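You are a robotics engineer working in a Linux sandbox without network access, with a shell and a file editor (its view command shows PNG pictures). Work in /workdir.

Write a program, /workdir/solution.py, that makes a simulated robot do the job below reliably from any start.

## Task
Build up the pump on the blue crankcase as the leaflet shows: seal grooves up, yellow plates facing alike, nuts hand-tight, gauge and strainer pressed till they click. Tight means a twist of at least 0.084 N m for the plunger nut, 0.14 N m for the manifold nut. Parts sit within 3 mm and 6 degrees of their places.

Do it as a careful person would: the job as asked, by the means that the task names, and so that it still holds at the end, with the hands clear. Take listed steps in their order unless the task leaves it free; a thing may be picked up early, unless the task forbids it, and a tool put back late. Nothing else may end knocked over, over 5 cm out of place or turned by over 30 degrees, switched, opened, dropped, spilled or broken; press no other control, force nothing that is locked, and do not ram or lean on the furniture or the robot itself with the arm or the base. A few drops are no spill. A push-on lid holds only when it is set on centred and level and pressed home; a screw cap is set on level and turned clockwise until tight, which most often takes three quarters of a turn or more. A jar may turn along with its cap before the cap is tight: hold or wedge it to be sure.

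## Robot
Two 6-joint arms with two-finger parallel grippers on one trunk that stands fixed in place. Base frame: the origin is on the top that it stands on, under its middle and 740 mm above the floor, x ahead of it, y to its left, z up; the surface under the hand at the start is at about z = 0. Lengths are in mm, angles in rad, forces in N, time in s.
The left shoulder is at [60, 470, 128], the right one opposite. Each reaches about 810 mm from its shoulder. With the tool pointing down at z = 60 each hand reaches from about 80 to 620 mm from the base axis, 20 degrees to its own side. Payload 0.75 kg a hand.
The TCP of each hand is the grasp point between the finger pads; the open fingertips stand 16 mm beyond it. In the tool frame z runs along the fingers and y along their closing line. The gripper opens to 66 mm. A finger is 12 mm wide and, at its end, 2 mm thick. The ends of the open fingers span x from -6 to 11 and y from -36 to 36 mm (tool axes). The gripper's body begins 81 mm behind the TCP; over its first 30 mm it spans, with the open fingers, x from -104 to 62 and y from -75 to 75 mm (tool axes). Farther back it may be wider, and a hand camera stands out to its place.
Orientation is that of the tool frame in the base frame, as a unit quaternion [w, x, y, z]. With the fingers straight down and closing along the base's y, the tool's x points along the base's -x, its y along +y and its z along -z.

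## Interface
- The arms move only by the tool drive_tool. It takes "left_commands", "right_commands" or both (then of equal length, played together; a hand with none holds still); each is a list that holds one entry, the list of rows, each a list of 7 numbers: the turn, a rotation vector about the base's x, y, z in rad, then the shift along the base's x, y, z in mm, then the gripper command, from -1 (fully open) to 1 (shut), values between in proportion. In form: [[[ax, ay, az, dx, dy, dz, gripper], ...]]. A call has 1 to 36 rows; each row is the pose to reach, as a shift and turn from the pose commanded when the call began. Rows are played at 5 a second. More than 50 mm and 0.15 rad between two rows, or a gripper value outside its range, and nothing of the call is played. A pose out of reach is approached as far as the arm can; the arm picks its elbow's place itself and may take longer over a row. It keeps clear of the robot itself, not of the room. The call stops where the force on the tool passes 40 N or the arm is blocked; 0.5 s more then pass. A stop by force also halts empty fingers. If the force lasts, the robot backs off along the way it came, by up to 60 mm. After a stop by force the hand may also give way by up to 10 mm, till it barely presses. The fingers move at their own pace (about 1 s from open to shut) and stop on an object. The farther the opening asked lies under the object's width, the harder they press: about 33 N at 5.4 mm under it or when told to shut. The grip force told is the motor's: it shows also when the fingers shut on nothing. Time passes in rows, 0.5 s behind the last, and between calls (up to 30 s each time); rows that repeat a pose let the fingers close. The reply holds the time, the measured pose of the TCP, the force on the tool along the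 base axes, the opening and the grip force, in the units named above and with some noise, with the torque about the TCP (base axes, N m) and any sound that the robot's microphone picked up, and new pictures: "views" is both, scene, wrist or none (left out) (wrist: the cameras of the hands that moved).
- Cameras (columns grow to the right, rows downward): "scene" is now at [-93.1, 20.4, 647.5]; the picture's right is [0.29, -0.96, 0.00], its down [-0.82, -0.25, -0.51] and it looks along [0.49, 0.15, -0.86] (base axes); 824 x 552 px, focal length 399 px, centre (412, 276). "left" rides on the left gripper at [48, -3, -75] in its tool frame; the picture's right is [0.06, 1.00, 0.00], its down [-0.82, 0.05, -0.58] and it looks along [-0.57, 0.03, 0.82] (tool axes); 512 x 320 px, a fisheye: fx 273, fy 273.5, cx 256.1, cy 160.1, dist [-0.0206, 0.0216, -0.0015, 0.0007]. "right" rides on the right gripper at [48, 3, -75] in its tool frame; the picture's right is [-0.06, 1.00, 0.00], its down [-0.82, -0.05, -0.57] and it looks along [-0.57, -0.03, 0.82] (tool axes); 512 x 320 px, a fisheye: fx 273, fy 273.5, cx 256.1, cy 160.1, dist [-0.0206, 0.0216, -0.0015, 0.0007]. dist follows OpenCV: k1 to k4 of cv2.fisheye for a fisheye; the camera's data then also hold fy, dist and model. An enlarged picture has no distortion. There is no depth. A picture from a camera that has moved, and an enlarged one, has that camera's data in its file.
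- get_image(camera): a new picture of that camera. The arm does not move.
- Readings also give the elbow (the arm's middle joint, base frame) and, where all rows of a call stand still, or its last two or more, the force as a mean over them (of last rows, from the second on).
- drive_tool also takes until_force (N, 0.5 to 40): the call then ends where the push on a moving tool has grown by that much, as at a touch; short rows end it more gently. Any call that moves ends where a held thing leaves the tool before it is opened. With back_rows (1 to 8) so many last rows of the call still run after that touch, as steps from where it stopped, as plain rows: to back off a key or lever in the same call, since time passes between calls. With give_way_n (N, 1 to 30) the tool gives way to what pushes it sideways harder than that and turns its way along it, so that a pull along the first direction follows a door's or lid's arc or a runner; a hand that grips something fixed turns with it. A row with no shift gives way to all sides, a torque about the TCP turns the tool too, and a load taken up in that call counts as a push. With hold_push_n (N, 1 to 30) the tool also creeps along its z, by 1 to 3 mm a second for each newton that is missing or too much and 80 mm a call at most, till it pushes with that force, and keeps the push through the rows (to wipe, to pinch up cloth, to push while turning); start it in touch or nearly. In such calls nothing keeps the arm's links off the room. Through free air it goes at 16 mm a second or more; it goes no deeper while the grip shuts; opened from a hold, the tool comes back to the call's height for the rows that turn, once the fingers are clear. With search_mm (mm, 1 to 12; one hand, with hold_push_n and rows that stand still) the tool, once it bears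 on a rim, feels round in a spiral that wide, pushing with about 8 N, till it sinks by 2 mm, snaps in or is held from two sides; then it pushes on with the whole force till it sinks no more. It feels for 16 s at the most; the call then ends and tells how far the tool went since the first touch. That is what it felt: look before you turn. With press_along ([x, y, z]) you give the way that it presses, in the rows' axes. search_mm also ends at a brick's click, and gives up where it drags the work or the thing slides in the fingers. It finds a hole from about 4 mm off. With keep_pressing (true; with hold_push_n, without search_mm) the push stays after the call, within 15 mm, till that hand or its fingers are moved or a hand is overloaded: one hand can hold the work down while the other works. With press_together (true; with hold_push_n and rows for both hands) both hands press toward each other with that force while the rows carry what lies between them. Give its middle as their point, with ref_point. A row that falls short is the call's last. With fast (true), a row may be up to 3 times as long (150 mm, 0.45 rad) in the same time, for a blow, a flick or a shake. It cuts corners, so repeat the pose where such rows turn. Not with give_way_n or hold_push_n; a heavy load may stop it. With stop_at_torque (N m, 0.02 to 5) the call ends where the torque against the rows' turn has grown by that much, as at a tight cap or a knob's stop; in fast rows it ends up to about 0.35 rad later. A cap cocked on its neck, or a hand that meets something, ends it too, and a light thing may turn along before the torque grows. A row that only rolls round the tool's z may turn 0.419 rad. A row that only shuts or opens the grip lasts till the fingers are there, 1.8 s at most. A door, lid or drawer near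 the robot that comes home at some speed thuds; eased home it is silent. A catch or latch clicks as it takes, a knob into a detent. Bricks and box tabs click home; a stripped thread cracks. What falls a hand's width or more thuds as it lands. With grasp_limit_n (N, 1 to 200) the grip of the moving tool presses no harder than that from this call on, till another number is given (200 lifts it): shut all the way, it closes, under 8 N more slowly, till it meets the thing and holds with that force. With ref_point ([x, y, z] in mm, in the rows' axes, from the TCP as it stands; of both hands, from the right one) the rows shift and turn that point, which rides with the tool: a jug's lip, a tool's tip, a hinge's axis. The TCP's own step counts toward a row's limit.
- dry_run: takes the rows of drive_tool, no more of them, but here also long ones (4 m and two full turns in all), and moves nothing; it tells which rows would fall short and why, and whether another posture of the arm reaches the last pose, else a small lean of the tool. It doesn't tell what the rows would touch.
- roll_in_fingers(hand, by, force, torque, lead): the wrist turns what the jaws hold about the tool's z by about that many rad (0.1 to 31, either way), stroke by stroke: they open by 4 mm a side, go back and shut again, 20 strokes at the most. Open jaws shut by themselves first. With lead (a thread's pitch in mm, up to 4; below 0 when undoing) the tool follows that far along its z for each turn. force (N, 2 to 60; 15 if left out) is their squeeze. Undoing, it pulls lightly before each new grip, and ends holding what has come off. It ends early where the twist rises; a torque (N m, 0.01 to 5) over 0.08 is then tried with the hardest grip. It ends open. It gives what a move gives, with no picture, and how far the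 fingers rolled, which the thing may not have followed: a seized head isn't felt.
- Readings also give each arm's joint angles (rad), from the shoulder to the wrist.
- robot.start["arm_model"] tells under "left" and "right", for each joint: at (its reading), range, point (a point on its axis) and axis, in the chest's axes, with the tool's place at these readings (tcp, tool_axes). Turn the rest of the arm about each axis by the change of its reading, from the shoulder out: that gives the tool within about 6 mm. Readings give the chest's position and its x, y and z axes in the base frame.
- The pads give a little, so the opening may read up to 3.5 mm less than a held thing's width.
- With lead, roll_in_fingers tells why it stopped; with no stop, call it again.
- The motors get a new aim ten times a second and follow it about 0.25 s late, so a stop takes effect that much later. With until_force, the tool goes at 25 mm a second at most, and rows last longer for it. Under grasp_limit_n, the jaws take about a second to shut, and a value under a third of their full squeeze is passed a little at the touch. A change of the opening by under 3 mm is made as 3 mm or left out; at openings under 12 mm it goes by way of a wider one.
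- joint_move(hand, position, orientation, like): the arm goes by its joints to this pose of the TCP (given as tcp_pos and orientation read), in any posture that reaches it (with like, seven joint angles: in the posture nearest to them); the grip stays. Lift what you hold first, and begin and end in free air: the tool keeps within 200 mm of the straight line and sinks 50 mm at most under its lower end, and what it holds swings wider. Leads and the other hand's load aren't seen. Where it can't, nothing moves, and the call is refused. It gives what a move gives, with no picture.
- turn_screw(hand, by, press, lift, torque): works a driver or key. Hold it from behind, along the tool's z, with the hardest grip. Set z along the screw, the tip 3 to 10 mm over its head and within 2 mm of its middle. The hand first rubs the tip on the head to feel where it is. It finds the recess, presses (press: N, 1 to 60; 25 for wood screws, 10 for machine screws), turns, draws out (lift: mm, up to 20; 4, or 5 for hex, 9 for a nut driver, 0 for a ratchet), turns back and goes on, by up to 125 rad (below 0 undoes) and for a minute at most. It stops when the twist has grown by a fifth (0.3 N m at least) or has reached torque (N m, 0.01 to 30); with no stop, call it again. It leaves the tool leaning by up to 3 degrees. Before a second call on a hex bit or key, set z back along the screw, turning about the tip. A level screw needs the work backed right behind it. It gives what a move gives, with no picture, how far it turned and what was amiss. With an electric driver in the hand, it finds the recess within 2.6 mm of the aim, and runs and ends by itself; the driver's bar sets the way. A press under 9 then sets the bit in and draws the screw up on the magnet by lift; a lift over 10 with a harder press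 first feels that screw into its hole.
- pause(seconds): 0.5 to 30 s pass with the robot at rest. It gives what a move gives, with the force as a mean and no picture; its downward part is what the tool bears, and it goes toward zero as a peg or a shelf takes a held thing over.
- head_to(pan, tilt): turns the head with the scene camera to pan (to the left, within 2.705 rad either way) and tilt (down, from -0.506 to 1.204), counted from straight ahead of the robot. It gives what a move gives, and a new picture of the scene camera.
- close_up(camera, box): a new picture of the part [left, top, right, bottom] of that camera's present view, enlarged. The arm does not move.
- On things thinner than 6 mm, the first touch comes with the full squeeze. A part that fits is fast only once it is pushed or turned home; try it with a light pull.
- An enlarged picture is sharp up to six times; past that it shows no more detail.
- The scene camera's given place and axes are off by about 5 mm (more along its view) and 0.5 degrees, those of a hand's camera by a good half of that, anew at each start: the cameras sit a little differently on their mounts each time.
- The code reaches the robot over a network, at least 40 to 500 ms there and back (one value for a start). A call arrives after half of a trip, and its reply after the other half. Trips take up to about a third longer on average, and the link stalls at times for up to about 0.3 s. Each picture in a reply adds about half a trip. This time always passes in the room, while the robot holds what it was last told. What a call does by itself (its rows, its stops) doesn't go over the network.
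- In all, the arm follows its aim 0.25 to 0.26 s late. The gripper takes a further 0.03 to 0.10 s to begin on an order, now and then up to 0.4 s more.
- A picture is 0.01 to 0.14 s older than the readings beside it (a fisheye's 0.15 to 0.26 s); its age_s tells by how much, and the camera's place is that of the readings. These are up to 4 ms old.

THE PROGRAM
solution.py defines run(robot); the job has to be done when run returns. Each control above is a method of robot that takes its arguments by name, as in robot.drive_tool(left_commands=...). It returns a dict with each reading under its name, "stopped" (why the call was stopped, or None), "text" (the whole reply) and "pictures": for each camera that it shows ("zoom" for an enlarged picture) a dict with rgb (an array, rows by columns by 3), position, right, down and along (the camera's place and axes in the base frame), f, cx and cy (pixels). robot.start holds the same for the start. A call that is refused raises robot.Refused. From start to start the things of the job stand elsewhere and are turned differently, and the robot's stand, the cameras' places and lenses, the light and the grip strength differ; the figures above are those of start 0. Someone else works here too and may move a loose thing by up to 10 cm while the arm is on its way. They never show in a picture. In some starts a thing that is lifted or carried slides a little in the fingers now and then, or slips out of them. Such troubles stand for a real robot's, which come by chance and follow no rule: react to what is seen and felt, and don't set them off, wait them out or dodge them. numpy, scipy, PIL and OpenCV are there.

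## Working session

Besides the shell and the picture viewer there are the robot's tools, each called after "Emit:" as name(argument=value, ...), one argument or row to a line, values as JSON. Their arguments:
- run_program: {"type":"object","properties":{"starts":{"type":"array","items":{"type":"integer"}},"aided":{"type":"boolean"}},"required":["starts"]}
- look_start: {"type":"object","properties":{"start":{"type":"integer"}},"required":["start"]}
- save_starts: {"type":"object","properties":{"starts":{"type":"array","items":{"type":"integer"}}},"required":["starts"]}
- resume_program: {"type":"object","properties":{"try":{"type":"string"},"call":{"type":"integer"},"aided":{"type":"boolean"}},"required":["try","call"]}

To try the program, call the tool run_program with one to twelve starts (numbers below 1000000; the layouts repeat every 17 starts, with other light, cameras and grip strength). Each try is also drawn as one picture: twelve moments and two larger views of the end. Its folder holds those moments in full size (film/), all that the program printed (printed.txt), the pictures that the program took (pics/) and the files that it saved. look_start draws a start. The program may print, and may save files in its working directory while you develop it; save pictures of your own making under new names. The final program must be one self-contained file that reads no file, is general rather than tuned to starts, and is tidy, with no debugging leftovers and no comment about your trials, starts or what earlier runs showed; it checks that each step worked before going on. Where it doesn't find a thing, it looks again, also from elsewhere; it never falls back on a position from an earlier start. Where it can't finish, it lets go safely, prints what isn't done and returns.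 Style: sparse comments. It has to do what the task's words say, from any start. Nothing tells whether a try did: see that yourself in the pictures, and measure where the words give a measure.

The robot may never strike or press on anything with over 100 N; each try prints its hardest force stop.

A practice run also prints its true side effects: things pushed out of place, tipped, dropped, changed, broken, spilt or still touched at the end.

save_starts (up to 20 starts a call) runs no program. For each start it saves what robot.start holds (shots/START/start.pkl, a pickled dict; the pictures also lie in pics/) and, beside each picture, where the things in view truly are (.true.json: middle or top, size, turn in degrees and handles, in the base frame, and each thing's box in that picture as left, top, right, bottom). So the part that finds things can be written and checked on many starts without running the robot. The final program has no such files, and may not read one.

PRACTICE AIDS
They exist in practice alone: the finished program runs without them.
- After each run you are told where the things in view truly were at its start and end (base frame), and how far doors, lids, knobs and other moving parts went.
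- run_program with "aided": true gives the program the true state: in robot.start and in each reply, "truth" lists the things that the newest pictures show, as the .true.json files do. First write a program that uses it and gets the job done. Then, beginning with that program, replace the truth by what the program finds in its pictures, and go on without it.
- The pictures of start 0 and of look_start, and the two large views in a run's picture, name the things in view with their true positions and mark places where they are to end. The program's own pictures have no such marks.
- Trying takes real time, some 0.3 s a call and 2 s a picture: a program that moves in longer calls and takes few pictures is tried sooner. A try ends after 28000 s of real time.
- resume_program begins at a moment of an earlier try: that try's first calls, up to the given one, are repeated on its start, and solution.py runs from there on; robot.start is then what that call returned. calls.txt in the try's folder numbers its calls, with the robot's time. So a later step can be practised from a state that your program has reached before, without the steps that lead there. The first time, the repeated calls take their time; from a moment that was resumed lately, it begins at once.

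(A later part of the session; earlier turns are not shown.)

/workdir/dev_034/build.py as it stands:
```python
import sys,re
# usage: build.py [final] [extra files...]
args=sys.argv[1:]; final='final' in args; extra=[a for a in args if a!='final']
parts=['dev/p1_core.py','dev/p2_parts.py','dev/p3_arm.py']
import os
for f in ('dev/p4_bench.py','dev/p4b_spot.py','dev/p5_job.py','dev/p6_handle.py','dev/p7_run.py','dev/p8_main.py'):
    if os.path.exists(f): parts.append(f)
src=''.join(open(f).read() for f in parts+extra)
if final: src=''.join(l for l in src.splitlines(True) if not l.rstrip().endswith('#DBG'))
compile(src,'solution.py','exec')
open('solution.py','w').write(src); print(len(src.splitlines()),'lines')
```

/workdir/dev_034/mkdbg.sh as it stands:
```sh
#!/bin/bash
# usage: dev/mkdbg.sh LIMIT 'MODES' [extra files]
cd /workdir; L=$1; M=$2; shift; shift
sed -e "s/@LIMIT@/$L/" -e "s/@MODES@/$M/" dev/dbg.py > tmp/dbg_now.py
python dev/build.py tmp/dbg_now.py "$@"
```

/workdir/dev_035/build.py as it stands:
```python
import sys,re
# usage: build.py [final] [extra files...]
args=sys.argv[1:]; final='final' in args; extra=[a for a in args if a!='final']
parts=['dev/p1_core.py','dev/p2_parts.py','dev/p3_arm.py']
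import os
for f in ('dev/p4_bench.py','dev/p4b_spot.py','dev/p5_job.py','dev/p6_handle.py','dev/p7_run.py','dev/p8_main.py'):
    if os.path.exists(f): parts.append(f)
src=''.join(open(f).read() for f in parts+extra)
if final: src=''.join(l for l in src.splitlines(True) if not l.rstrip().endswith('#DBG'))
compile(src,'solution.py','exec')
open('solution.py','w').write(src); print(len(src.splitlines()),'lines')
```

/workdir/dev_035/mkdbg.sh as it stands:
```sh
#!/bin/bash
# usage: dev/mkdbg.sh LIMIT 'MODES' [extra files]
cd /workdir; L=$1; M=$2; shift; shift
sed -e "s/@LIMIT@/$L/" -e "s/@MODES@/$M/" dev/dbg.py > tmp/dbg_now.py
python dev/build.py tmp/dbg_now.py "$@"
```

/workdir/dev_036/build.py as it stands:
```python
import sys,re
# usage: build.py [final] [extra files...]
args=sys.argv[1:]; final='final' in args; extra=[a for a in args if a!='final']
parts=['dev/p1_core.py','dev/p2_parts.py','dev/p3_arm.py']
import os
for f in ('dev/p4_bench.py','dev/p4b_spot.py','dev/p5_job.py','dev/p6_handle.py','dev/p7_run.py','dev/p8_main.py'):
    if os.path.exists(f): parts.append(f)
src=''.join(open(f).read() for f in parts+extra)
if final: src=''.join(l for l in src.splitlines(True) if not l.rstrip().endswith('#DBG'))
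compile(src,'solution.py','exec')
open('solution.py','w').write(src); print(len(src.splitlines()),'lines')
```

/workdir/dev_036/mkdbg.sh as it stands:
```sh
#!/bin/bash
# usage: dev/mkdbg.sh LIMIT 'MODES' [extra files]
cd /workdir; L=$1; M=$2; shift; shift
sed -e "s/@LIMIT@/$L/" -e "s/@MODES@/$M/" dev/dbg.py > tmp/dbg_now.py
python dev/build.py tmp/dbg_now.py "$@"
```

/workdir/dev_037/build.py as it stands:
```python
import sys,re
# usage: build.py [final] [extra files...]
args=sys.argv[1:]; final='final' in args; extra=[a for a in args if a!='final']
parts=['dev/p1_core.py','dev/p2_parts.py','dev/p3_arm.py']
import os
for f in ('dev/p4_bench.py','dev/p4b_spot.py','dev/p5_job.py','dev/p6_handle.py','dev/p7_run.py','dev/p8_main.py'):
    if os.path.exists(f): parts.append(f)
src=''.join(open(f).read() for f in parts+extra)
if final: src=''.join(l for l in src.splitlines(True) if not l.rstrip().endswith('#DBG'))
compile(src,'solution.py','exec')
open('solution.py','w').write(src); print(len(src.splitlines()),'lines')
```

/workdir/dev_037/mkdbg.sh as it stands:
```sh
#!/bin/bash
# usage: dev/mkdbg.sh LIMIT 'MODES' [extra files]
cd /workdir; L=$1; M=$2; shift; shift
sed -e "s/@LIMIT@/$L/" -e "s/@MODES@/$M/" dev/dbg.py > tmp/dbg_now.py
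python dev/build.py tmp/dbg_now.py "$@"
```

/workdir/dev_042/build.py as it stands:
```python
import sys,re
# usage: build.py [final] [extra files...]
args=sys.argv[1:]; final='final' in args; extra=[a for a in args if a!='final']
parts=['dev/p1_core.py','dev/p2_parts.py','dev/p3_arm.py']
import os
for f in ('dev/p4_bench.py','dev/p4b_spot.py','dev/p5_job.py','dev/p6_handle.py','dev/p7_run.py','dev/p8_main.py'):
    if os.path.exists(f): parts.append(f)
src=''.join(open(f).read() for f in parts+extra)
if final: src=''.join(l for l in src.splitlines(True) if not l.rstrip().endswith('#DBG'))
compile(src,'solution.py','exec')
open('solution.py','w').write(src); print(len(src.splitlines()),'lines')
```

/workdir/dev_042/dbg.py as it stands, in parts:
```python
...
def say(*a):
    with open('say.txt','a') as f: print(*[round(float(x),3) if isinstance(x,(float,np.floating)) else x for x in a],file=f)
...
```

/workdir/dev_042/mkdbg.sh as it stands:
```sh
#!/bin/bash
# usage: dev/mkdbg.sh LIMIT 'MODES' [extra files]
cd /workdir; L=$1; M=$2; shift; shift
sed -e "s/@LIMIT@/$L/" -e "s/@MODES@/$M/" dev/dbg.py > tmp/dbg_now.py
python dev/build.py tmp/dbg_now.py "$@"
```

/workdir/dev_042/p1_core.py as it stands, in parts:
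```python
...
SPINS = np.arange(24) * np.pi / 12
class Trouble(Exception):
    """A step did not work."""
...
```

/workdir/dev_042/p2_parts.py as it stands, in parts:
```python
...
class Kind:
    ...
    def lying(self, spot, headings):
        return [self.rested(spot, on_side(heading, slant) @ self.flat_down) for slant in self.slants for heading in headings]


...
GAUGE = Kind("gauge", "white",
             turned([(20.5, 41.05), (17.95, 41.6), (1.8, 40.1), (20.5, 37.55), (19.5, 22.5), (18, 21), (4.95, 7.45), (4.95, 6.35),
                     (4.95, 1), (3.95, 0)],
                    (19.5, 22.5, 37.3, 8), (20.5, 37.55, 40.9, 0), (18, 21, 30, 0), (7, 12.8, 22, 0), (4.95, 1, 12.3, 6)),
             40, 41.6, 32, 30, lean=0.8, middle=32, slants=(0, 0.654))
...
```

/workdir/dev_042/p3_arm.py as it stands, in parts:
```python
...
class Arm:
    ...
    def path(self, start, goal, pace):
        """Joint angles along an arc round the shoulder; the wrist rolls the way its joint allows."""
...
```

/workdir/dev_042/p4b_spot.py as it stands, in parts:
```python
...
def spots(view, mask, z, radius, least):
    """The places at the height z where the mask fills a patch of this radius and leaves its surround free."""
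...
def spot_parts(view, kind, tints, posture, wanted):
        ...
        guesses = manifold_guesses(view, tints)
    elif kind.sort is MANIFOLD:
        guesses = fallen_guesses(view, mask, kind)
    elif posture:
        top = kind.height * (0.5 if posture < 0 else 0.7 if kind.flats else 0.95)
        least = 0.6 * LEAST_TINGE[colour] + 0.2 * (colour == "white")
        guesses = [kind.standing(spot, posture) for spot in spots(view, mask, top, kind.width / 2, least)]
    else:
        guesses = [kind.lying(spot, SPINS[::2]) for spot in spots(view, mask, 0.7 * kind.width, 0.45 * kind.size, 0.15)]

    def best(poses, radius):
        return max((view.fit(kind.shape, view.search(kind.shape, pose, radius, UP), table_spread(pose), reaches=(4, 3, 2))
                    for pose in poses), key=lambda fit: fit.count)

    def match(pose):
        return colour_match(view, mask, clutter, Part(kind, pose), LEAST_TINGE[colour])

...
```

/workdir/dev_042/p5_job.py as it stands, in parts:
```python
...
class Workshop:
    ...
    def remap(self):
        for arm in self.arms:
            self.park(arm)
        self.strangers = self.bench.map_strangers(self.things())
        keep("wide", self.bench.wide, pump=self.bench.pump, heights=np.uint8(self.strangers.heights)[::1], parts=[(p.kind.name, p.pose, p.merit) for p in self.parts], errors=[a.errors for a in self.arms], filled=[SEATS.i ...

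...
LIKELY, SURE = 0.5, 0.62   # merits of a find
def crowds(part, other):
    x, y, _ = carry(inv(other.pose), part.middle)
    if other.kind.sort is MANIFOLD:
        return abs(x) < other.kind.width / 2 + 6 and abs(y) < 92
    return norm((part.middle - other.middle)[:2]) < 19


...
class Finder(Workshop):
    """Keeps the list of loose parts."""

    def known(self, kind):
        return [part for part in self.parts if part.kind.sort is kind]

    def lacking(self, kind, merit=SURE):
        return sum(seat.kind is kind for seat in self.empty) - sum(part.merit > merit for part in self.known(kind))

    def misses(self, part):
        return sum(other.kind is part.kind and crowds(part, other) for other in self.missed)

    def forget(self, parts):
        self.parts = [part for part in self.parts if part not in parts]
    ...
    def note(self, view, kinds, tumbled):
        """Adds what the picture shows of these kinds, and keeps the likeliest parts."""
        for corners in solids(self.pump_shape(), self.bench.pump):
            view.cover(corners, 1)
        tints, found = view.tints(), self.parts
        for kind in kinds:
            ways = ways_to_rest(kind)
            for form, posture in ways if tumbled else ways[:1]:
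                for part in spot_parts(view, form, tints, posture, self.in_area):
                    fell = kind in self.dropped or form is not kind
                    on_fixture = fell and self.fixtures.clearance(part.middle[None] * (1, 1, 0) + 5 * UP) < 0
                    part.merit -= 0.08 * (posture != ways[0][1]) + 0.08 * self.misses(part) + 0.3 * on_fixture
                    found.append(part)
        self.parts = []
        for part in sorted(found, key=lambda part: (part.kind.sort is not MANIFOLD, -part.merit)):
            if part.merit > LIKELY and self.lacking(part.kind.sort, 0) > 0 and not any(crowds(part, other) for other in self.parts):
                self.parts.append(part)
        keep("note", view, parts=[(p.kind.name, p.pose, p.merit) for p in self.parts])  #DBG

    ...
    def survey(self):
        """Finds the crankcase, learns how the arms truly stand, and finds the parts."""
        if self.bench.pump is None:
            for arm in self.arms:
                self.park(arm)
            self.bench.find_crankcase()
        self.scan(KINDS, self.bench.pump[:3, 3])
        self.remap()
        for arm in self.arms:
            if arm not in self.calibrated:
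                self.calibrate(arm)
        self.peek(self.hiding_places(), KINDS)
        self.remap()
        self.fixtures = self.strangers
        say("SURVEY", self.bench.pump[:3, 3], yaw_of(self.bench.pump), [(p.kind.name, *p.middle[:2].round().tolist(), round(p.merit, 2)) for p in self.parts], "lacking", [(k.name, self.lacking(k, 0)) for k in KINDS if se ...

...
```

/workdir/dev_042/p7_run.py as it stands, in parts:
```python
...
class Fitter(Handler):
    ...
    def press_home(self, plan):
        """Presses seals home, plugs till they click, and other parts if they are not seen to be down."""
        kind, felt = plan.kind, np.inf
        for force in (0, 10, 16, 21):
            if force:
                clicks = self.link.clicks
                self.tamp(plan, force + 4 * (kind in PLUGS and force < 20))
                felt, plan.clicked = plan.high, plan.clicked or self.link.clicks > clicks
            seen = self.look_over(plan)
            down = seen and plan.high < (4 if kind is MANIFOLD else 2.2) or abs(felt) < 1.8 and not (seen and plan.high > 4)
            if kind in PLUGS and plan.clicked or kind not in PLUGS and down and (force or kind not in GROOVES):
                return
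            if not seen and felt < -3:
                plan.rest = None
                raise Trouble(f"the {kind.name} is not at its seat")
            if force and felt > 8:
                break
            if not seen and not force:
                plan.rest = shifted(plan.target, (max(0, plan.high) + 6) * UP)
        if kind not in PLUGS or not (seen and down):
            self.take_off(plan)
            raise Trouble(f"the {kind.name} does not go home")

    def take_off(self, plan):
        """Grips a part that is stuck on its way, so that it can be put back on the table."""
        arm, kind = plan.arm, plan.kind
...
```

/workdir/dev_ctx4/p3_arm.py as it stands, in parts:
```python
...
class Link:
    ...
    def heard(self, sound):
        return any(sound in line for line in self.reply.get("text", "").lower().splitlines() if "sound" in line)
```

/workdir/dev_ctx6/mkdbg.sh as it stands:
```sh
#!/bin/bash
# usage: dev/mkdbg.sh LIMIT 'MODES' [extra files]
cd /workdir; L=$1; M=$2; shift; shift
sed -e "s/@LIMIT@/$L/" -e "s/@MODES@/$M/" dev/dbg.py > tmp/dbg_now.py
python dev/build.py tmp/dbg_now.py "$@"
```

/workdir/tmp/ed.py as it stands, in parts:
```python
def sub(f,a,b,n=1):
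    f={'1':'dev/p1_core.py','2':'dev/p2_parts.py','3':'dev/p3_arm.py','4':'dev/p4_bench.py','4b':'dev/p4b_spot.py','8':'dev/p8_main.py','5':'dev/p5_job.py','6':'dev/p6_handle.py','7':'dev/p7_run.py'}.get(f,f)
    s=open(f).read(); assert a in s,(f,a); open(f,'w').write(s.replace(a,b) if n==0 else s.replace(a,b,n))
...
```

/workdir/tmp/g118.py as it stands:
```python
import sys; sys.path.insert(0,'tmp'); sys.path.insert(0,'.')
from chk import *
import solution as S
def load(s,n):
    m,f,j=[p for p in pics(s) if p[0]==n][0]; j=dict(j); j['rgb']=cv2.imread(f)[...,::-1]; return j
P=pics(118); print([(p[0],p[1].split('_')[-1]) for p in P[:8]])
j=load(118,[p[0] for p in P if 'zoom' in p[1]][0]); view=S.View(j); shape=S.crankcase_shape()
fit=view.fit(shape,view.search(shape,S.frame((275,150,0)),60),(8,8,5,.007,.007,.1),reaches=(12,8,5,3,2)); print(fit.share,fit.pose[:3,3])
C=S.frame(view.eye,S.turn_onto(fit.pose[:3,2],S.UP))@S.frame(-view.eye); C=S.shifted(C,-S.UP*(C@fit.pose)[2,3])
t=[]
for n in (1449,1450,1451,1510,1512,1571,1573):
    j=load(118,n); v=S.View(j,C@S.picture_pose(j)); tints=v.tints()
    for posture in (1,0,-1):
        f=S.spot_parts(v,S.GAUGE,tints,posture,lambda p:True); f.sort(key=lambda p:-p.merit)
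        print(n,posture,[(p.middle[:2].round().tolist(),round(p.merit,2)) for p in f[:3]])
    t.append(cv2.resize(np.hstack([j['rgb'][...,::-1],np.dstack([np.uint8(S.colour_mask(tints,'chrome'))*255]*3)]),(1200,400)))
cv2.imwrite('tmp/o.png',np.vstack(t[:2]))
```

View /workdir/tmp/o.png

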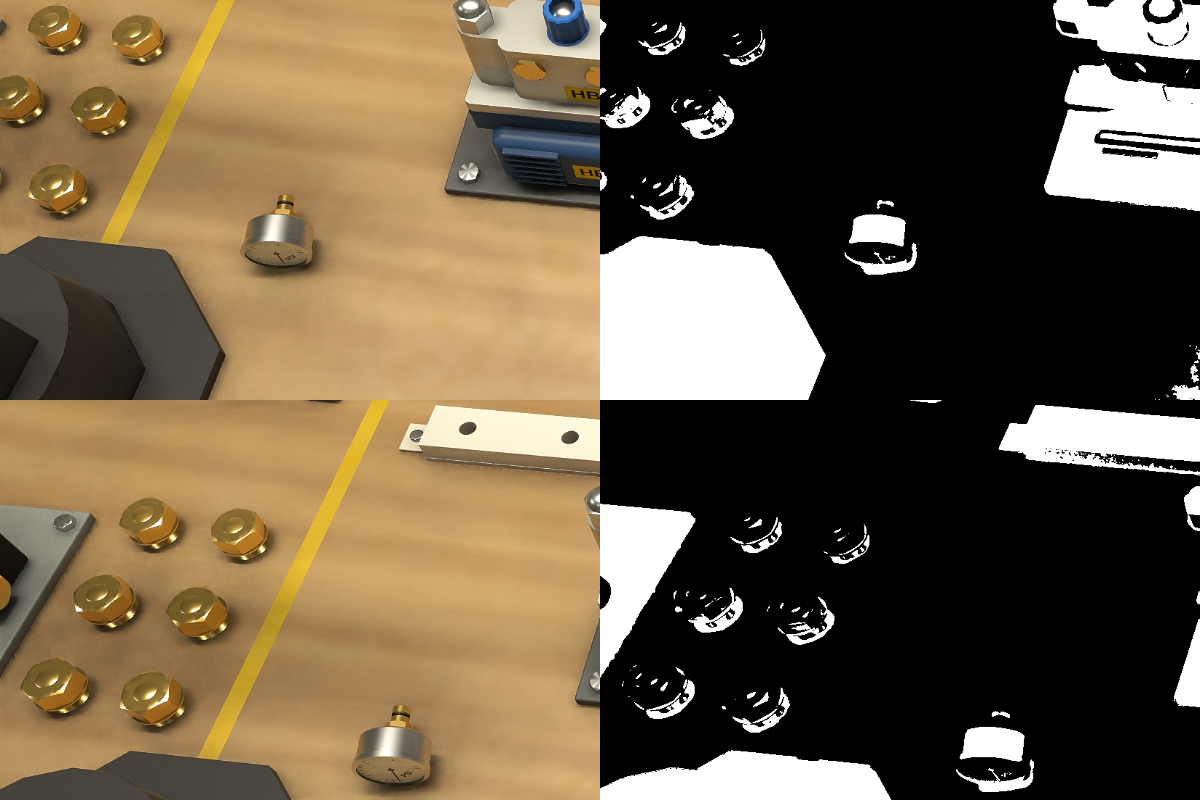

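```bash
cd /workdir && python - <<'E'
import sys; sys.path.insert(0,'tmp')
from ed import *
sub('4b','''        guesses = [kind.lying(spot, SPINS[::2]) for spot in spots(view, mask, 0.7 * kind.width, 0.45 * kind.size, 0.15)]''',
'''        headings = SPINS if kind is GAUGE else SPINS[::2]
        guesses = [kind.lying(spot, headings) for spot in spots(view, mask, 0.7 * kind.width, 0.45 * kind.size, 0.15)]''')
E
python dev/build.py final && time OMP_NUM_THREADS=1 python tmp/g118.py | grep ' 0 \['
```

```text
2189 lines
1449 0 [([164.0, 358.0], np.float64(0.81)), ([164.0, 358.0], np.float64(0.8)), ([165.0, 357.0], np.float64(0.39))]
1450 0 [([164.0, 358.0], np.float64(0.82)), ([164.0, 358.0], np.float64(0.82)), ([165.0, 357.0], np.float64(0.49))]
1451 0 [([164.0, 358.0], np.float64(0.85)), ([164.0, 358.0], np.float64(0.85)), ([167.0, 359.0], np.float64(0.34))]
1510 0 [([164.0, 358.0], np.float64(0.81)), ([164.0, 358.0], np.float64(0.81)), ([167.0, 359.0], np.float64(0.43))]
1512 0 [([164.0, 358.0], np.float64(0.86)), ([164.0, 358.0], np.float64(0.86)), ([165.0, 358.0], np.float64(0.39))]
1571 0 [([164.0, 358.0], np.float64(0.84)), ([164.0, 358.0], np.float64(0.83)), ([167.0, 359.0], np.float64(0.44))]
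1573 0 [([164.0, 358.0], np.float64(0.85)), ([164.0, 358.0], np.float64(0.85)), ([165.0, 358.0], np.float64(0.39))]
real	0m55.304s
user	0m55.088s
sys	0m0.276s
```

```bash
cd /workdir && python - <<'E'
import sys; sys.path.insert(0,'tmp')
from ed import *
sub('5','''    """Keeps the list of loose parts."""

''','''    """Keeps the list of loose parts."""

    least_merit = LIKELY   # sinks after each search that finds nothing

''')
sub('5','''            if part.merit > LIKELY and self.lacking(part.kind.sort, 0) > 0 and not any(crowds(part, other) for other in self.parts):
                self.parts.append(part)''','''            taken = any(crowds(part, other) for other in self.parts)
            if part.merit > self.least_merit and self.lacking(part.kind.sort, 0) > 0 and not taken:
                self.parts.append(part)''')
sub('5','''        self.remap()
        say("SEARCH"''','''        self.remap()
        self.least_merit = LIKELY if self.known(kind) else max(0.3, self.least_merit - 0.1)
        say("SEARCH"''')
sub('7','''            raise Trouble(f"the {kind.name} does not go home")

    def take_off''','''            raise Trouble(f"the {kind.name} does not go home")
        print(f"The {kind.name} is down, but no click was heard.")

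    def take_off''')
E
dev/mkdbg.sh 3900 '{}'
```

```text
2284 lines
```

Emit:
run_program(
  starts=[119,124,125,126,127,128,129,130,131,132,133,134],
)

```text
start 119: the program ran to its end; ended at 2687 s after 1236 calls; force stops 0; side effects: none; picture: runs/043_start119/film.png
truly, at the start (base frame, mm): oil seal middle [114.0, 195.0, 4.0], turned 106.0 degrees; ceramic plunger middle [358.0, 158.0, 15.0], turned -38.0 degrees; seal housing middle [74.0, 136.0, 6.0], turned 48.0 degrees; water seal middle [320.0, -45.0, 5.0], turned -178.0 degrees; oil seal middle [118.0, 340.0, 4.0], turned 164.0 degrees; ceramic plunger middle [278.0, 363.0, 15.0], turned -100.0 degrees; seal housing middle [430.0, 104.0, 6.0], turned -146.0 degrees; water seal middle [182.0, 28.0, 5.0], turned -80.0 degrees; oil seal middle [363.0, 287.0, 4.0], turned -81.0 degrees; ceramic plunger middle [422.0, 183.0, 15.0], turned 82.0 degrees; seal housing middle [294.0, -183.0, 6.0], turned 66.0 degrees; water seal middle [344.0, -103.0, 5.0], turned -30.0 degrees; pump manifold middle [453.0, -75.0, 26.0], turned 100.0 degrees; plunger nut middle [475.0, 198.0, 6.0], turned 56.0 degrees; plunger nut middle [484.0, 466.0, 6.0], turned 72.0 degrees; plunger nut middle [317.0, 377.0, 6.0], turned -56.0 degrees
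truly, at the end (base frame, mm): oil seal middle [275.0, 108.0, 77.0], turned 17.0 degrees; ceramic plunger middle [275.0, 192.0, 98.0], turned -129.0 degrees; water seal middle [274.0, 108.0, 99.0], turned 138.0 degrees; oil seal middle [275.0, 150.0, 77.0], turned 147.0 degrees; ceramic plunger middle [275.0, 108.0, 98.0], turned 169.0 degrees; seal housing middle [275.0, 108.0, 88.0], turned -72.0 degrees; water seal middle [275.0, 150.0, 99.0], turned 151.0 degrees; oil seal middle [275.0, 192.0, 77.0], turned -166.0 degrees; ceramic plunger middle [275.0, 150.0, 98.0], turned 65.0 degrees; seal housing middle [275.0, 192.0, 88.0], turned -42.0 degrees; water seal middle [275.0, 192.0, 99.0], turned -51.0 degrees; pump manifold middle [275.0, 150.0, 108.0], turned -90.0 degrees; plunger nut middle [275.0, 192.0, 119.0], turned 72.0 degrees; plunger nut middle [275.0, 108.0, 119.0], turned -121.0 degrees; manifold nut middle [275.0, 226.0, 144.0], turned -132.0 degrees; manifold nut middle [275.0, 74.0, 144.0], turned 165.0 degrees
TROUBLE the ceramic plunger is not where it was 331.2 [wall 257 cpu 26]
END calls 1236 [wall 2274 cpu 181] MB 176

start 124: the program ran to its end; ended at 2578 s after 1254 calls; force stops 0; side effects: none; picture: runs/043_start124/film.png
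truly, at the start (base frame, mm): oil seal middle [367.0, 98.0, 4.0], turned -175.0 degrees; ceramic plunger middle [451.0, 162.0, 15.0], turned 20.0 degrees; seal housing middle [335.0, 29.0, 6.0], turned -8.0 degrees; water seal middle [394.0, 187.0, 5.0], turned 69.0 degrees; oil seal middle [155.0, 140.0, 4.0], turned 78.0 degrees; ceramic plunger middle [286.0, 550.0, 15.0], turned 53.0 degrees; seal housing middle [346.0, 231.0, 6.0], turned 179.0 degrees; water seal middle [337.0, 140.0, 5.0], turned 10.0 degrees; oil seal middle [142.0, 255.0, 4.0], turned 10.0 degrees; ceramic plunger middle [411.0, 318.0, 15.0], turned -42.0 degrees; seal housing middle [283.0, 54.0, 6.0], turned 69.0 degrees; water seal middle [408.0, 20.0, 5.0], turned 157.0 degrees; pump manifold middle [50.0, 157.0, 26.0], turned 85.0 degrees; plunger nut middle [469.0, 402.0, 6.0], turned 41.0 degrees; plunger nut middle [460.0, 320.0, 6.0], turned 88.0 degrees; plunger nut middle [231.0, 424.0, 6.0], turned 138.0 degrees
truly, at the end (base frame, mm): oil seal middle [275.0, 292.0, 77.0], turned 97.0 degrees; seal housing middle [275.0, 250.0, 88.0], turned 83.0 degrees; oil seal middle [275.0, 208.0, 77.0], turned -52.0 degrees; ceramic plunger middle [275.0, 208.0, 98.0], turned -50.0 degrees; seal housing middle [275.0, 291.0, 88.0], turned -61.0 degrees; water seal middle [275.0, 292.0, 99.0], turned 91.0 degrees; oil seal middle [275.0, 250.0, 77.0], turned -79.0 degrees; ceramic plunger middle [275.0, 292.0, 98.0], turned 32.0 degrees; seal housing middle [275.0, 208.0, 88.0], turned -20.0 degrees; water seal middle [275.0, 208.0, 99.0], turned 114.0 degrees; pump manifold middle [275.0, 250.0, 108.0], turned -90.0 degrees; plunger nut middle [275.0, 250.0, 119.0], turned 82.0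 degrees; plunger nut middle [275.0, 292.0, 119.0], turned 13.0 degrees; plunger nut middle [275.0, 208.0, 119.0], turned 117.0 degrees; manifold nut middle [275.0, 326.0, 144.0], turned -48.0 degrees; manifold nut middle [275.0, 174.0, 144.0], turned -129.0 degrees
TROUBLE the water seal does not go home 1591.5 [wall 1195 cpu 89]
TROUBLE the water seal is not where it was 1616.5 [wall 1234 cpu 96]
TROUBLE the left arm was stopped in row 4 (left hand): the held thing left the tool; the commanded pose is now the measured one 2389.4 [wall 1982 cpu 168]
END calls 1254 [wall 2200 cpu 282] MB 169

start 125: the program ran to its end; ended at 2882 s after 1441 calls; force stops 0; side effects: none; picture: runs/043_start125/film.png
truly, at the start (base frame, mm): oil seal middle [375.0, 350.0, 4.0], turned 84.0 degrees; ceramic plunger middle [211.0, 243.0, 15.0], turned 105.0 degrees; seal housing middle [166.0, -105.0, 6.0], turned -27.0 degrees; water seal middle [270.0, -233.0, 5.0], turned 11.0 degrees; oil seal middle [155.0, 30.0, 4.0], turned -70.0 degrees; ceramic plunger middle [408.0, 22.0, 15.0], turned 84.0 degrees; seal housing middle [185.0, -234.0, 6.0], turned -33.0 degrees; water seal middle [172.0, -55.0, 5.0], turned -73.0 degrees; oil seal middle [315.0, 126.0, 4.0], turned -29.0 degrees; ceramic plunger middle [575.0, 240.0, 15.0], turned 124.0 degrees; seal housing middle [205.0, -336.0, 6.0], turned 179.0 degrees; water seal middle [364.0, -4.0, 5.0], turned -108.0 degrees; pump manifold middle [336.0, -345.0, 26.0], turned 14.0 degrees; plunger nut middle [340.0, -75.0, 6.0], turned -14.0 degrees; plunger nut middle [173.0, 106.0, 6.0], turned 141.0 degrees; plunger nut middle [365.0, 120.0, 6.0], turned -101.0 degrees
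truly, at the end (base frame, mm): oil seal middle [275.0, -8.0, 77.0], turned -6.0 degrees; ceramic plunger middle [275.0, -50.0, 98.0], turned 28.0 degrees; seal housing middle [275.0, -8.0, 88.0], turned -78.0 degrees; water seal middle [275.0, -92.0, 99.0], turned 90.0 degrees; oil seal middle [275.0, -50.0, 77.0], turned -158.0 degrees; ceramic plunger middle [275.0, -92.0, 98.0], turned 142.0 degrees; seal housing middle [275.0, -92.0, 88.0], turned 55.0 degrees; water seal middle [275.0, -50.0, 99.0], turned 180.0 degrees; oil seal middle [275.0, -92.0, 77.0], turned 33.0 degrees; ceramic plunger middle [275.0, -8.0, 98.0], turned -25.0 degrees; seal housing middle [275.0, -50.0, 88.0], turned -91.0 degrees; water seal middle [275.0, -8.0, 99.0], turned -135.0 degrees; pump manifold middle [275.0, -50.0, 108.0], turned -90.0 degrees; plunger nut middle [275.0, -50.0, 119.0], turned -47.0 degrees; plunger nut middle [275.0, -8.0, 119.0], turned 116.0 degrees; plunger nut middle [275.0, -92.0, 119.0], turned 70.0 degrees
END calls 1441 [wall 2325 cpu 225] MB 174

start 126: the program ran to its end; ended at 2747 s after 1328 calls; force stops 0; side effects: none; picture: runs/043_start126/film.png
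truly, at the start (base frame, mm): oil seal middle [394.0, 169.0, 4.0], turned -178.0 degrees; ceramic plunger middle [477.0, 90.0, 15.0], turned -58.0 degrees; seal housing middle [205.0, -92.0, 6.0], turned -51.0 degrees; water seal middle [446.0, -49.0, 5.0], turned -154.0 degrees; oil seal middle [152.0, 194.0, 4.0], turned -29.0 degrees; ceramic plunger middle [156.0, 130.0, 15.0], turned -138.0 degrees; seal housing middle [160.0, 70.0, 6.0], turned -44.0 degrees; water seal middle [434.0, -127.0, 5.0], turned -11.0 degrees; oil seal middle [356.0, 281.0, 4.0], turned 31.0 degrees; ceramic plunger middle [480.0, 230.0, 15.0], turned 51.0 degrees; seal housing middle [149.0, -184.0, 6.0], turned -120.0 degrees; water seal middle [343.0, 73.0, 5.0], turned 99.0 degrees; pump manifold middle [291.0, -159.0, 26.0], turned -105.0 degrees; plunger nut middle [310.0, 277.0, 6.0], turned -152.0 degrees; plunger nut middle [411.0, 433.0, 6.0], turned 21.0 degrees; plunger nut middle [270.0, 284.0, 6.0], turned 1.0 degrees
truly, at the end (base frame, mm): oil seal middle [275.0, 100.0, 77.0], turned 83.0 degrees; ceramic plunger middle [275.0, 100.0, 98.0], turned -11.0 degrees; seal housing middle [275.0, 58.0, 88.0], turned -55.0 degrees; water seal middle [275.0, 58.0, 99.0], turned -88.0 degrees; oil seal middle [275.0, 58.0, 77.0], turned -135.0 degrees; ceramic plunger middle [275.0, 142.0, 98.0], turned 71.0 degrees; seal housing middle [275.0, 100.0, 88.0], turned 169.0 degrees; water seal middle [275.0, 142.0, 99.0], turned 163.0 degrees; oil seal middle [275.0, 142.0, 77.0], turned -66.0 degrees; ceramic plunger middle [275.0, 58.0, 98.0], turned -99.0 degrees; seal housing middle [275.0, 142.0, 88.0], turned 48.0 degrees; water seal middle [275.0, 100.0, 99.0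], turned 16.0 degrees; pump manifold middle [275.0, 100.0, 108.0], turned -90.0 degrees; plunger nut middle [275.0, 100.0, 119.0], turned -164.0 degrees; plunger nut middle [275.0, 58.0, 119.0], turned -73.0 degrees; manifold nut middle [275.0, 176.0, 144.0], turned -15.0 degrees
END calls 1328 [wall 2219 cpu 179] MB 167

start 127: the program ran to its end; ended at 3066 s after 1532 calls; force stops 2, the hardest at 40 N; side effects: none; picture: runs/043_start127/film.png
truly, at the start (base frame, mm): oil seal middle [447.0, 49.0, 4.0], turned 88.0 degrees; ceramic plunger middle [363.0, 224.0, 15.0], turned -130.0 degrees; seal housing middle [64.0, -60.0, 6.0], turned -177.0 degrees; water seal middle [463.0, -21.0, 5.0], turned 13.0 degrees; oil seal middle [403.0, 63.0, 4.0], turned 129.0 degrees; ceramic plunger middle [302.0, 270.0, 15.0], turned -44.0 degrees; seal housing middle [350.0, 143.0, 6.0], turned -97.0 degrees; water seal middle [327.0, -128.0, 5.0], turned 77.0 degrees; oil seal middle [226.0, 339.0, 4.0], turned -98.0 degrees; ceramic plunger middle [73.0, 300.0, 15.0], turned 160.0 degrees; seal housing middle [174.0, 18.0, 6.0], turned -47.0 degrees; water seal middle [364.0, -57.0, 5.0], turned -91.0 degrees; pump manifold middle [441.0, -150.0, 26.0], turned -72.0 degrees; plunger nut middle [483.0, 272.0, 6.0], turned 98.0 degrees; plunger nut middle [206.0, 293.0, 6.0], turned 7.0 degrees; plunger nut middle [306.0, 358.0, 6.0], turned -88.0 degrees
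truly, at the end (base frame, mm): oil seal middle [275.0, 92.0, 77.0], turned 36.0 degrees; ceramic plunger middle [275.0, 8.0, 98.0], turned -71.0 degrees; oil seal middle [275.0, 50.0, 77.0], turned 12.0 degrees; ceramic plunger middle [275.0, 92.0, 98.0], turned -180.0 degrees; seal housing middle [275.0, 92.0, 88.0], turned 168.0 degrees; water seal middle [275.0, 50.0, 99.0], turned 110.0 degrees; oil seal middle [275.0, 8.0, 77.0], turned 177.0 degrees; ceramic plunger middle [275.0, 50.0, 98.0], turned -96.0 degrees; seal housing middle [275.0, 8.0, 88.0], turned 60.0 degrees; water seal middle [275.0, 8.0, 99.0], turned -149.0 degrees; pump manifold middle [275.0, 49.0, 108.0], turned -90.0 degrees; plunger nut middle [275.0, 92.0, 119.0], turned 12.0 degrees; plunger nut middle [275.0, 8.0, 119.0], turned -69.0 degrees; plunger nut middle [275.0, 50.0, 119.0], turned -120.0 degrees; manifold nut middle [275.0, -26.0, 144.0], turned -77.0 degrees; manifold nut middle [275.0, 126.0, 144.0], turned 45.0 degrees
TROUBLE the plunger nut is not where it was 1177.6 [wall 827 cpu 62]
TROUBLE the fingers do not get round the plunger nut 1229.8 [wall 867 cpu 77]
TROUBLE there is no room to grip the plunger nut 1239.4 [wall 879 cpu 84]
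TROUBLE the plunger nut is not in the hand 1273.8 [wall 908 cpu 94]
TROUBLE the fingers do not get round the plunger nut 1337.6 [wall 972 cpu 122]
TROUBLE the plunger nut lies another way 1357.4 [wall 1001 cpu 139]
TROUBLE the plunger nut lies another way 1401.5 [wall 1069 cpu 179]
TROUBLE the fingers do not get round the plunger nut 1448.3 [wall 1117 cpu 200]
END calls 1532 [wall 2595 cpu 323] MB 176

start 128: the program ran to its end; ended at 2772 s after 1360 calls; force stops 0; side effects: none; picture: runs/043_start128/film.png
truly, at the start (base frame, mm): oil seal middle [412.0, 7.0, 4.0], turned -31.0 degrees; ceramic plunger middle [138.0, -41.0, 15.0], turned 97.0 degrees; seal housing middle [397.0, -98.0, 6.0], turned -57.0 degrees; water seal middle [394.0, -314.0, 5.0], turned -9.0 degrees; oil seal middle [364.0, 270.0, 4.0], turned 160.0 degrees; ceramic plunger middle [278.0, 205.0, 15.0], turned 86.0 degrees; seal housing middle [395.0, -162.0, 6.0], turned 129.0 degrees; water seal middle [3.0, -294.0, 5.0], turned 174.0 degrees; oil seal middle [88.0, 18.0, 4.0], turned 170.0 degrees; ceramic plunger middle [157.0, 168.0, 15.0], turned 122.0 degrees; seal housing middle [215.0, -226.0, 6.0], turned 175.0 degrees; water seal middle [419.0, -250.0, 5.0], turned 82.0 degrees; pump manifold middle [21.0, -182.0, 26.0], turned 52.0 degrees; plunger nut middle [179.0, -81.0, 6.0], turned 30.0 degrees; plunger nut middle [447.0, -52.0, 6.0], turned 23.0 degrees; plunger nut middle [331.0, 221.0, 6.0], turned 123.0 degrees
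truly, at the end (base frame, mm): oil seal middle [275.0, -8.0, 77.0], turned -76.0 degrees; ceramic plunger middle [275.0, -92.0, 98.0], turned 147.0 degrees; seal housing middle [276.0, -92.0, 88.0], turned 30.0 degrees; water seal middle [275.0, -50.0, 99.0], turned 30.0 degrees; oil seal middle [275.0, -50.0, 77.0], turned 34.0 degrees; ceramic plunger middle [275.0, -50.0, 98.0], turned -8.0 degrees; seal housing middle [275.0, -8.0, 88.0], turned -138.0 degrees; oil seal middle [275.0, -92.0, 77.0], turned -110.0 degrees; ceramic plunger middle [275.0, -8.0, 98.0], turned 136.0 degrees; seal housing middle [275.0, -50.0, 88.0], turned -91.0 degrees; water seal middle [275.0, -92.0, 99.0], turned 165.0 degrees; pump manifold middle [275.0, -51.0, 108.0], turned -90.0 degrees; plunger nut middle [275.0, -92.0, 119.0], turned 8.0 degrees; plunger nut middle [275.0, -8.0, 119.0], turned 54.0 degrees; manifold nut middle [275.0, -126.0, 144.0], turned 162.0 degrees; manifold nut middle [275.0, 26.0, 144.0], turned -79.0 degrees
TROUBLE the fingers do not get round the oil seal 154.0 [wall 124 cpu 16]
TROUBLE the plunger nut is not in the hand 1145.5 [wall 803 cpu 60]
END calls 1360 [wall 2256 cpu 165] MB 173

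start 129: the program ran to its end; ended at 3063 s after 1490 calls; force stops 0; side effects: none; picture: runs/043_start129/film.png
truly, at the start (base frame, mm): oil seal middle [135.0, 40.0, 4.0], turned 114.0 degrees; ceramic plunger middle [357.0, 205.0, 15.0], turned -63.0 degrees; seal housing middle [60.0, -89.0, 6.0], turned 105.0 degrees; water seal middle [454.0, -148.0, 5.0], turned 3.0 degrees; oil seal middle [408.0, -70.0, 4.0], turned 25.0 degrees; ceramic plunger middle [410.0, 6.0, 15.0], turned 60.0 degrees; seal housing middle [475.0, -32.0, 6.0], turned -9.0 degrees; water seal middle [256.0, -425.0, 5.0], turned -17.0 degrees; oil seal middle [294.0, 220.0, 4.0], turned -148.0 degrees; ceramic plunger middle [523.0, 119.0, 15.0], turned 82.0 degrees; seal housing middle [158.0, -213.0, 6.0], turned 68.0 degrees; water seal middle [163.0, -111.0, 5.0], turned 35.0 degrees; pump manifold middle [239.0, -295.0, 26.0], turned -102.0 degrees; plunger nut middle [362.0, 23.0, 6.0], turned 144.0 degrees; plunger nut middle [366.0, -102.0, 6.0], turned 156.0 degrees; plunger nut middle [291.0, 152.0, 6.0], turned -74.0 degrees
truly, at the end (base frame, mm): oil seal middle [275.0, -92.0, 77.0], turned -120.0 degrees; ceramic plunger middle [275.0, -50.0, 98.0], turned -119.0 degrees; seal housing middle [275.0, -51.0, 88.0], turned -133.0 degrees; oil seal middle [275.0, -8.0, 77.0], turned 111.0 degrees; ceramic plunger middle [275.0, -92.0, 98.0], turned 89.0 degrees; seal housing middle [275.0, -8.0, 88.0], turned 32.0 degrees; water seal middle [275.0, -8.0, 99.0], turned -30.0 degrees; oil seal middle [275.0, -50.0, 77.0], turned 155.0 degrees; ceramic plunger middle [275.0, -8.0, 98.0], turned 18.0 degrees; seal housing middle [275.0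, -92.0, 88.0], turned 149.0 degrees; water seal middle [275.0, -50.0, 99.0], turned -60.0 degrees; pump manifold middle [275.0, -51.0, 108.0], turned -90.0 degrees; plunger nut middle [275.0, -50.0, 119.0], turned -96.0 degrees; plunger nut middle [275.0, -92.0, 119.0], turned -48.0 degrees; plunger nut middle [275.0, -8.0, 119.0], turned -122.0 degrees; manifold nut middle [275.0, 26.0, 144.0], turned -26.0 degrees
TROUBLE the plunger nut is not in the hand 966.1 [wall 687 cpu 50]
END calls 1490 [wall 2667 cpu 161] MB 165

start 130: the program ran to its end; ended at 2299 s after 1207 calls; force stops 0; side effects: none; picture: runs/043_start130/film.png
truly, at the start (base frame, mm): oil seal middle [166.0, 364.0, 4.0], turned 22.0 degrees; ceramic plunger middle [301.0, 286.0, 15.0], turned 15.0 degrees; seal housing middle [240.0, 293.0, 6.0], turned 134.0 degrees; water seal middle [383.0, 25.0, 5.0], turned 97.0 degrees; oil seal middle [156.0, 207.0, 4.0], turned -36.0 degrees; ceramic plunger middle [303.0, 403.0, 15.0], turned 144.0 degrees; seal housing middle [183.0, 19.0, 6.0], turned -136.0 degrees; water seal middle [226.0, -263.0, 5.0], turned 13.0 degrees; oil seal middle [347.0, 165.0, 4.0], turned -68.0 degrees; ceramic plunger middle [420.0, 121.0, 15.0], turned 32.0 degrees; seal housing middle [438.0, -42.0, 6.0], turned -98.0 degrees; water seal middle [73.0, -150.0, 5.0], turned 152.0 degrees; pump manifold middle [274.0, -86.0, 26.0], turned -72.0 degrees; plunger nut middle [415.0, 227.0, 6.0], turned -173.0 degrees; plunger nut middle [394.0, 175.0, 6.0], turned 116.0 degrees; plunger nut middle [95.0, 294.0, 6.0], turned -109.0 degrees
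truly, at the end (base frame, mm): oil seal middle [275.0, 192.0, 77.0], turned -19.0 degrees; ceramic plunger middle [275.0, 150.0, 98.0], turned -76.0 degrees; seal housing middle [275.0, 150.0, 88.0], turned -30.0 degrees; water seal middle [275.0, 108.0, 99.0], turned 76.0 degrees; oil seal middle [275.0, 108.0, 77.0], turned -5.0 degrees; ceramic plunger middle [275.0, 192.0, 98.0], turned 38.0 degrees; seal housing middle [275.0, 108.0, 88.0], turned 136.0 degrees; oil seal middle [275.0, 150.0, 77.0], turned -166.0 degrees; ceramic plunger middle [275.0, 108.0, 98.0], turned -73.0 degrees; seal housing middle [275.0, 192.0, 88.0], turned -131.0 degrees; pump manifold middle [275.0, 150.0, 108.0], turned -90.0 degrees; plunger nut middle [275.0, 150.0, 119.0], turned 13.0 degrees; plunger nut middle [275.0, 192.0, 119.0], turned 66.0 degrees; plunger nut middle [275.0, 108.0, 119.0], turned -60.0 degrees; manifold nut middle [275.0, 74.0, 144.0], turned 165.0 degrees; manifold nut middle [275.0, 226.0, 144.0], turned -122.0 degrees
END calls 1207 [wall 1965 cpu 153] MB 164

start 131: the program ran to its end; ended at 3116 s after 1494 calls; force stops 0; side effects: none; picture: runs/043_start131/film.png
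truly, at the start (base frame, mm): oil seal middle [52.0, 63.0, 4.0], turned 179.0 degrees; ceramic plunger middle [340.0, 306.0, 15.0], turned -173.0 degrees; seal housing middle [265.0, -130.0, 6.0], turned 19.0 degrees; water seal middle [357.0, 72.0, 5.0], turned 5.0 degrees; oil seal middle [66.0, 251.0, 4.0], turned -139.0 degrees; ceramic plunger middle [146.0, 139.0, 15.0], turned 44.0 degrees; seal housing middle [96.0, 49.0, 6.0], turned 172.0 degrees; water seal middle [152.0, -29.0, 5.0], turned 81.0 degrees; oil seal middle [383.0, 395.0, 4.0], turned 37.0 degrees; ceramic plunger middle [443.0, 59.0, 15.0], turned -77.0 degrees; seal housing middle [386.0, 4.0, 6.0], turned -107.0 degrees; water seal middle [440.0, -12.0, 5.0], turned -179.0 degrees; pump manifold middle [379.0, -208.0, 26.0], turned 68.0 degrees; plunger nut middle [359.0, 198.0, 6.0], turned 92.0 degrees; plunger nut middle [415.0, 134.0, 6.0], turned -144.0 degrees; plunger nut middle [494.0, 107.0, 6.0], turned -168.0 degrees
truly, at the end (base frame, mm): ceramic plunger middle [275.0, 8.0, 98.0], turned 99.0 degrees; seal housing middle [275.0, 8.0, 88.0], turned 108.0 degrees; water seal middle [275.0, 50.0, 99.0], turned 73.0 degrees; ceramic plunger middle [275.0, 92.0, 98.0], turned -95.0 degrees; seal housing middle [275.0, 92.0, 88.0], turned 76.0 degrees; water seal middle [275.0, 8.0, 99.0], turned -15.0 degrees; oil seal middle [275.0, 92.0, 77.0], turned -113.0 degrees; ceramic plunger middle [275.0, 50.0, 98.0], turned -33.0 degrees; seal housing middle [275.0, 50.0, 88.0], turned -167.0 degrees; water seal middle [275.0, 92.0, 99.0], turned 135.0 degrees; pump manifold middle [274.0, 49.0, 108.0], turned -90.0 degrees; plunger nut middle [275.0, 8.0, 119.0], turned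 46.0 degrees; plunger nut middle [275.0, 50.0, 119.0], turned -170.0 degrees; manifold nut middle [275.0, 126.0, 144.0], turned -11.0 degrees; manifold nut middle [275.0, -26.0, 144.0], turned -132.0 degrees; inlet strainer middle [274.0, 70.0, 139.0], turned -168.0 degrees
TROUBLE the oil seal is not where it was 181.6 [wall 143 cpu 22]
TROUBLE the left arm was stopped in row 7 (left hand): the held thing left the tool; the commanded pose is now the measured one 2882.3 [wall 2375 cpu 194]
END calls 1494 [wall 2630 cpu 245] MB 175

start 132: the program ran to its end; ended at 2666 s after 1425 calls; force stops 0; side effects: none; picture: runs/043_start132/film.png
truly, at the start (base frame, mm): oil seal middle [403.0, 109.0, 4.0], turned -145.0 degrees; ceramic plunger middle [71.0, 62.0, 15.0], turned -64.0 degrees; seal housing middle [430.0, -119.0, 6.0], turned 95.0 degrees; water seal middle [95.0, -38.0, 5.0], turned -93.0 degrees; oil seal middle [133.0, 15.0, 4.0], turned -66.0 degrees; ceramic plunger middle [469.0, 271.0, 15.0], turned 143.0 degrees; seal housing middle [309.0, -136.0, 6.0], turned 100.0 degrees; water seal middle [365.0, -84.0, 5.0], turned -48.0 degrees; oil seal middle [470.0, 318.0, 4.0], turned 85.0 degrees; ceramic plunger middle [203.0, 317.0, 15.0], turned 119.0 degrees; seal housing middle [61.0, -89.0, 6.0], turned -81.0 degrees; water seal middle [416.0, -57.0, 5.0], turned -122.0 degrees; pump manifold middle [420.0, -245.0, 26.0], turned -24.0 degrees; plunger nut middle [369.0, -9.0, 6.0], turned -88.0 degrees; plunger nut middle [464.0, 88.0, 6.0], turned -150.0 degrees; plunger nut middle [344.0, 204.0, 6.0], turned -49.0 degrees
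truly, at the end (base frame, mm): oil seal middle [275.0, 8.0, 77.0], turned 75.0 degrees; seal housing middle [275.0, 8.0, 88.0], turned 171.0 degrees; oil seal middle [275.0, 50.0, 77.0], turned -161.0 degrees; ceramic plunger middle [275.0, 8.0, 98.0], turned 167.0 degrees; seal housing middle [275.0, 50.0, 88.0], turned -167.0 degrees; water seal middle [275.0, 8.0, 99.0], turned 29.0 degrees; oil seal middle [275.0, 92.0, 77.0], turned -8.0 degrees; ceramic plunger middle [275.0, 50.0, 98.0], turned 108.0 degrees; water seal middle [275.0, 50.0, 99.0], turned -60.0 degrees; pump manifold middle [275.0, 50.0, 108.0], turned -90.0 degrees; plunger nut middle [275.0, 92.0, 119.0], turned -51.0 degrees; plunger nut middle [275.0, 50.0, 119.0], turned -169.0 degrees; plunger nut middle [275.0, 8.0, 119.0], turned 45.0 degrees; manifold nut middle [275.0, -26.0, 144.0], turned -6.0 degrees; manifold nut middle [275.0, 126.0, 144.0], turned -138.0 degrees; inlet strainer middle [275.0, 71.0, 139.0], turned -180.0 degrees
TROUBLE the ceramic plunger is not where it was 367.8 [wall 286 cpu 28]
TROUBLE the plunger nut is not where it was 495.3 [wall 389 cpu 41]
TROUBLE there is no room to grip the plunger nut 1106.4 [wall 803 cpu 74]
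END calls 1425 [wall 2193 cpu 188] MB 174

start 133: the program ran to its end; ended at 2803 s after 1479 calls; force stops 0; side effects: none; picture: runs/043_start133/film.png
truly, at the start (base frame, mm): oil seal middle [273.0, 218.0, 4.0], turned 16.0 degrees; ceramic plunger middle [349.0, 58.0, 15.0], turned 139.0 degrees; seal housing middle [348.0, -208.0, 6.0], turned -135.0 degrees; water seal middle [276.0, -263.0, 5.0], turned 120.0 degrees; oil seal middle [220.0, 294.0, 4.0], turned -127.0 degrees; ceramic plunger middle [273.0, 276.0, 15.0], turned -119.0 degrees; seal housing middle [221.0, -113.0, 6.0], turned 109.0 degrees; water seal middle [141.0, -157.0, 5.0], turned 25.0 degrees; oil seal middle [336.0, 299.0, 4.0], turned -80.0 degrees; ceramic plunger middle [145.0, 233.0, 15.0], turned -10.0 degrees; seal housing middle [404.0, -236.0, 6.0], turned -163.0 degrees; water seal middle [211.0, -329.0, 5.0], turned 53.0 degrees; pump manifold middle [403.0, -63.0, 26.0], turned 98.0 degrees; plunger nut middle [139.0, 116.0, 6.0], turned 141.0 degrees; plunger nut middle [350.0, 177.0, 6.0], turned 5.0 degrees; plunger nut middle [113.0, 53.0, 6.0], turned -155.0 degrees
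truly, at the end (base frame, mm): oil seal middle [275.0, 8.0, 77.0], turned -121.0 degrees; ceramic plunger middle [275.0, 8.0, 98.0], turned 180.0 degrees; seal housing middle [275.0, 8.0, 88.0], turned -44.0 degrees; water seal middle [275.0, 8.0, 99.0], turned -150.0 degrees; oil seal middle [275.0, 50.0, 77.0], turned 134.0 degrees; ceramic plunger middle [275.0, 50.0, 98.0], turned -119.0 degrees; seal housing middle [275.0, 50.0, 88.0], turned -162.0 degrees; water seal middle [275.0, 50.0, 99.0], turned 121.0 degrees; oil seal middle [275.0, 92.0, 77.0], turned -166.0 degrees; ceramic plunger middle [275.0, 92.0, 98.0], turned -108.0 degrees; seal housing middle [275.0, 92.0, 88.0], turned -87.0 degrees; pump manifold middle [275.0, 50.0, 108.0], turned -90.0 degrees; plunger nut middle [275.0, 92.0, 119.0], turned 115.0 degrees; plunger nut middle [275.0, 8.0, 119.0], turned 62.0 degrees; plunger nut middle [275.0, 50.0, 119.0], turned -124.0 degrees; manifold nut middle [275.0, 126.0, 144.0], turned -131.0 degrees
TROUBLE the right arm was stopped in row 29 (right hand): the held thing left the tool; the commanded pose is now the measured one 1624.0 [wall 1292 cpu 89]
TROUBLE the water seal lies another way 1818.9 [wall 1466 cpu 122]
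END calls 1479 [wall 2461 cpu 224] MB 175

start 134: the program ran to its end; ended at 2936 s after 1522 calls; force stops 0; side effects: none; picture: runs/043_start134/film.png
truly, at the start (base frame, mm): oil seal middle [361.0, -16.0, 4.0], turned 75.0 degrees; ceramic plunger middle [374.0, 408.0, 15.0], turned -68.0 degrees; seal housing middle [46.0, 75.0, 6.0], turned -12.0 degrees; water seal middle [238.0, -135.0, 5.0], turned -69.0 degrees; oil seal middle [162.0, 353.0, 4.0], turned 85.0 degrees; ceramic plunger middle [112.0, 106.0, 15.0], turned -45.0 degrees; seal housing middle [135.0, -8.0, 6.0], turned 2.0 degrees; water seal middle [106.0, -177.0, 5.0], turned -76.0 degrees; oil seal middle [363.0, 216.0, 4.0], turned 26.0 degrees; ceramic plunger middle [103.0, 236.0, 15.0], turned 58.0 degrees; seal housing middle [148.0, -121.0, 6.0], turned -24.0 degrees; water seal middle [347.0, -137.0, 5.0], turned -148.0 degrees; pump manifold middle [413.0, -246.0, 26.0], turned 94.0 degrees; plunger nut middle [217.0, 258.0, 6.0], turned 101.0 degrees; plunger nut middle [367.0, 259.0, 6.0], turned -41.0 degrees; plunger nut middle [311.0, 219.0, 6.0], turned 88.0 degrees
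truly, at the end (base frame, mm): oil seal middle [275.0, 92.0, 77.0], turned 43.0 degrees; ceramic plunger middle [275.0, 8.0, 98.0], turned 159.0 degrees; seal housing middle [275.0, 92.0, 88.0], turned -149.0 degrees; water seal middle [275.0, 50.0, 99.0], turned -1.0 degrees; oil seal middle [275.0, 50.0, 77.0], turned 20.0 degrees; ceramic plunger middle [275.0, 50.0, 98.0], turned -43.0 degrees; seal housing middle [275.0, 50.0, 88.0], turned -89.0 degrees; water seal middle [275.0, 92.0, 99.0], turned -1.0 degrees; oil seal middle [275.0, 8.0, 77.0], turned -68.0 degrees; ceramic plunger middle [275.0, 92.0, 98.0], turned -48.0 degrees; seal housing middle [275.0, 8.0, 88.0], turned 66.0 degrees; water seal middle [275.0, 8.0, 99.0], turned -54.0 degrees; pump manifold middle [275.0, 50.0, 108.0], turned -90.0 degrees; plunger nut middle [275.0, 92.0, 119.0], turned 56.0 degrees; plunger nut middle [275.0, 50.0, 119.0], turned -3.0 degrees; plunger nut middle [275.0, 8.0, 119.0], turned -14.0 degrees
END calls 1522 [wall 2458 cpu 296] MB 167
```

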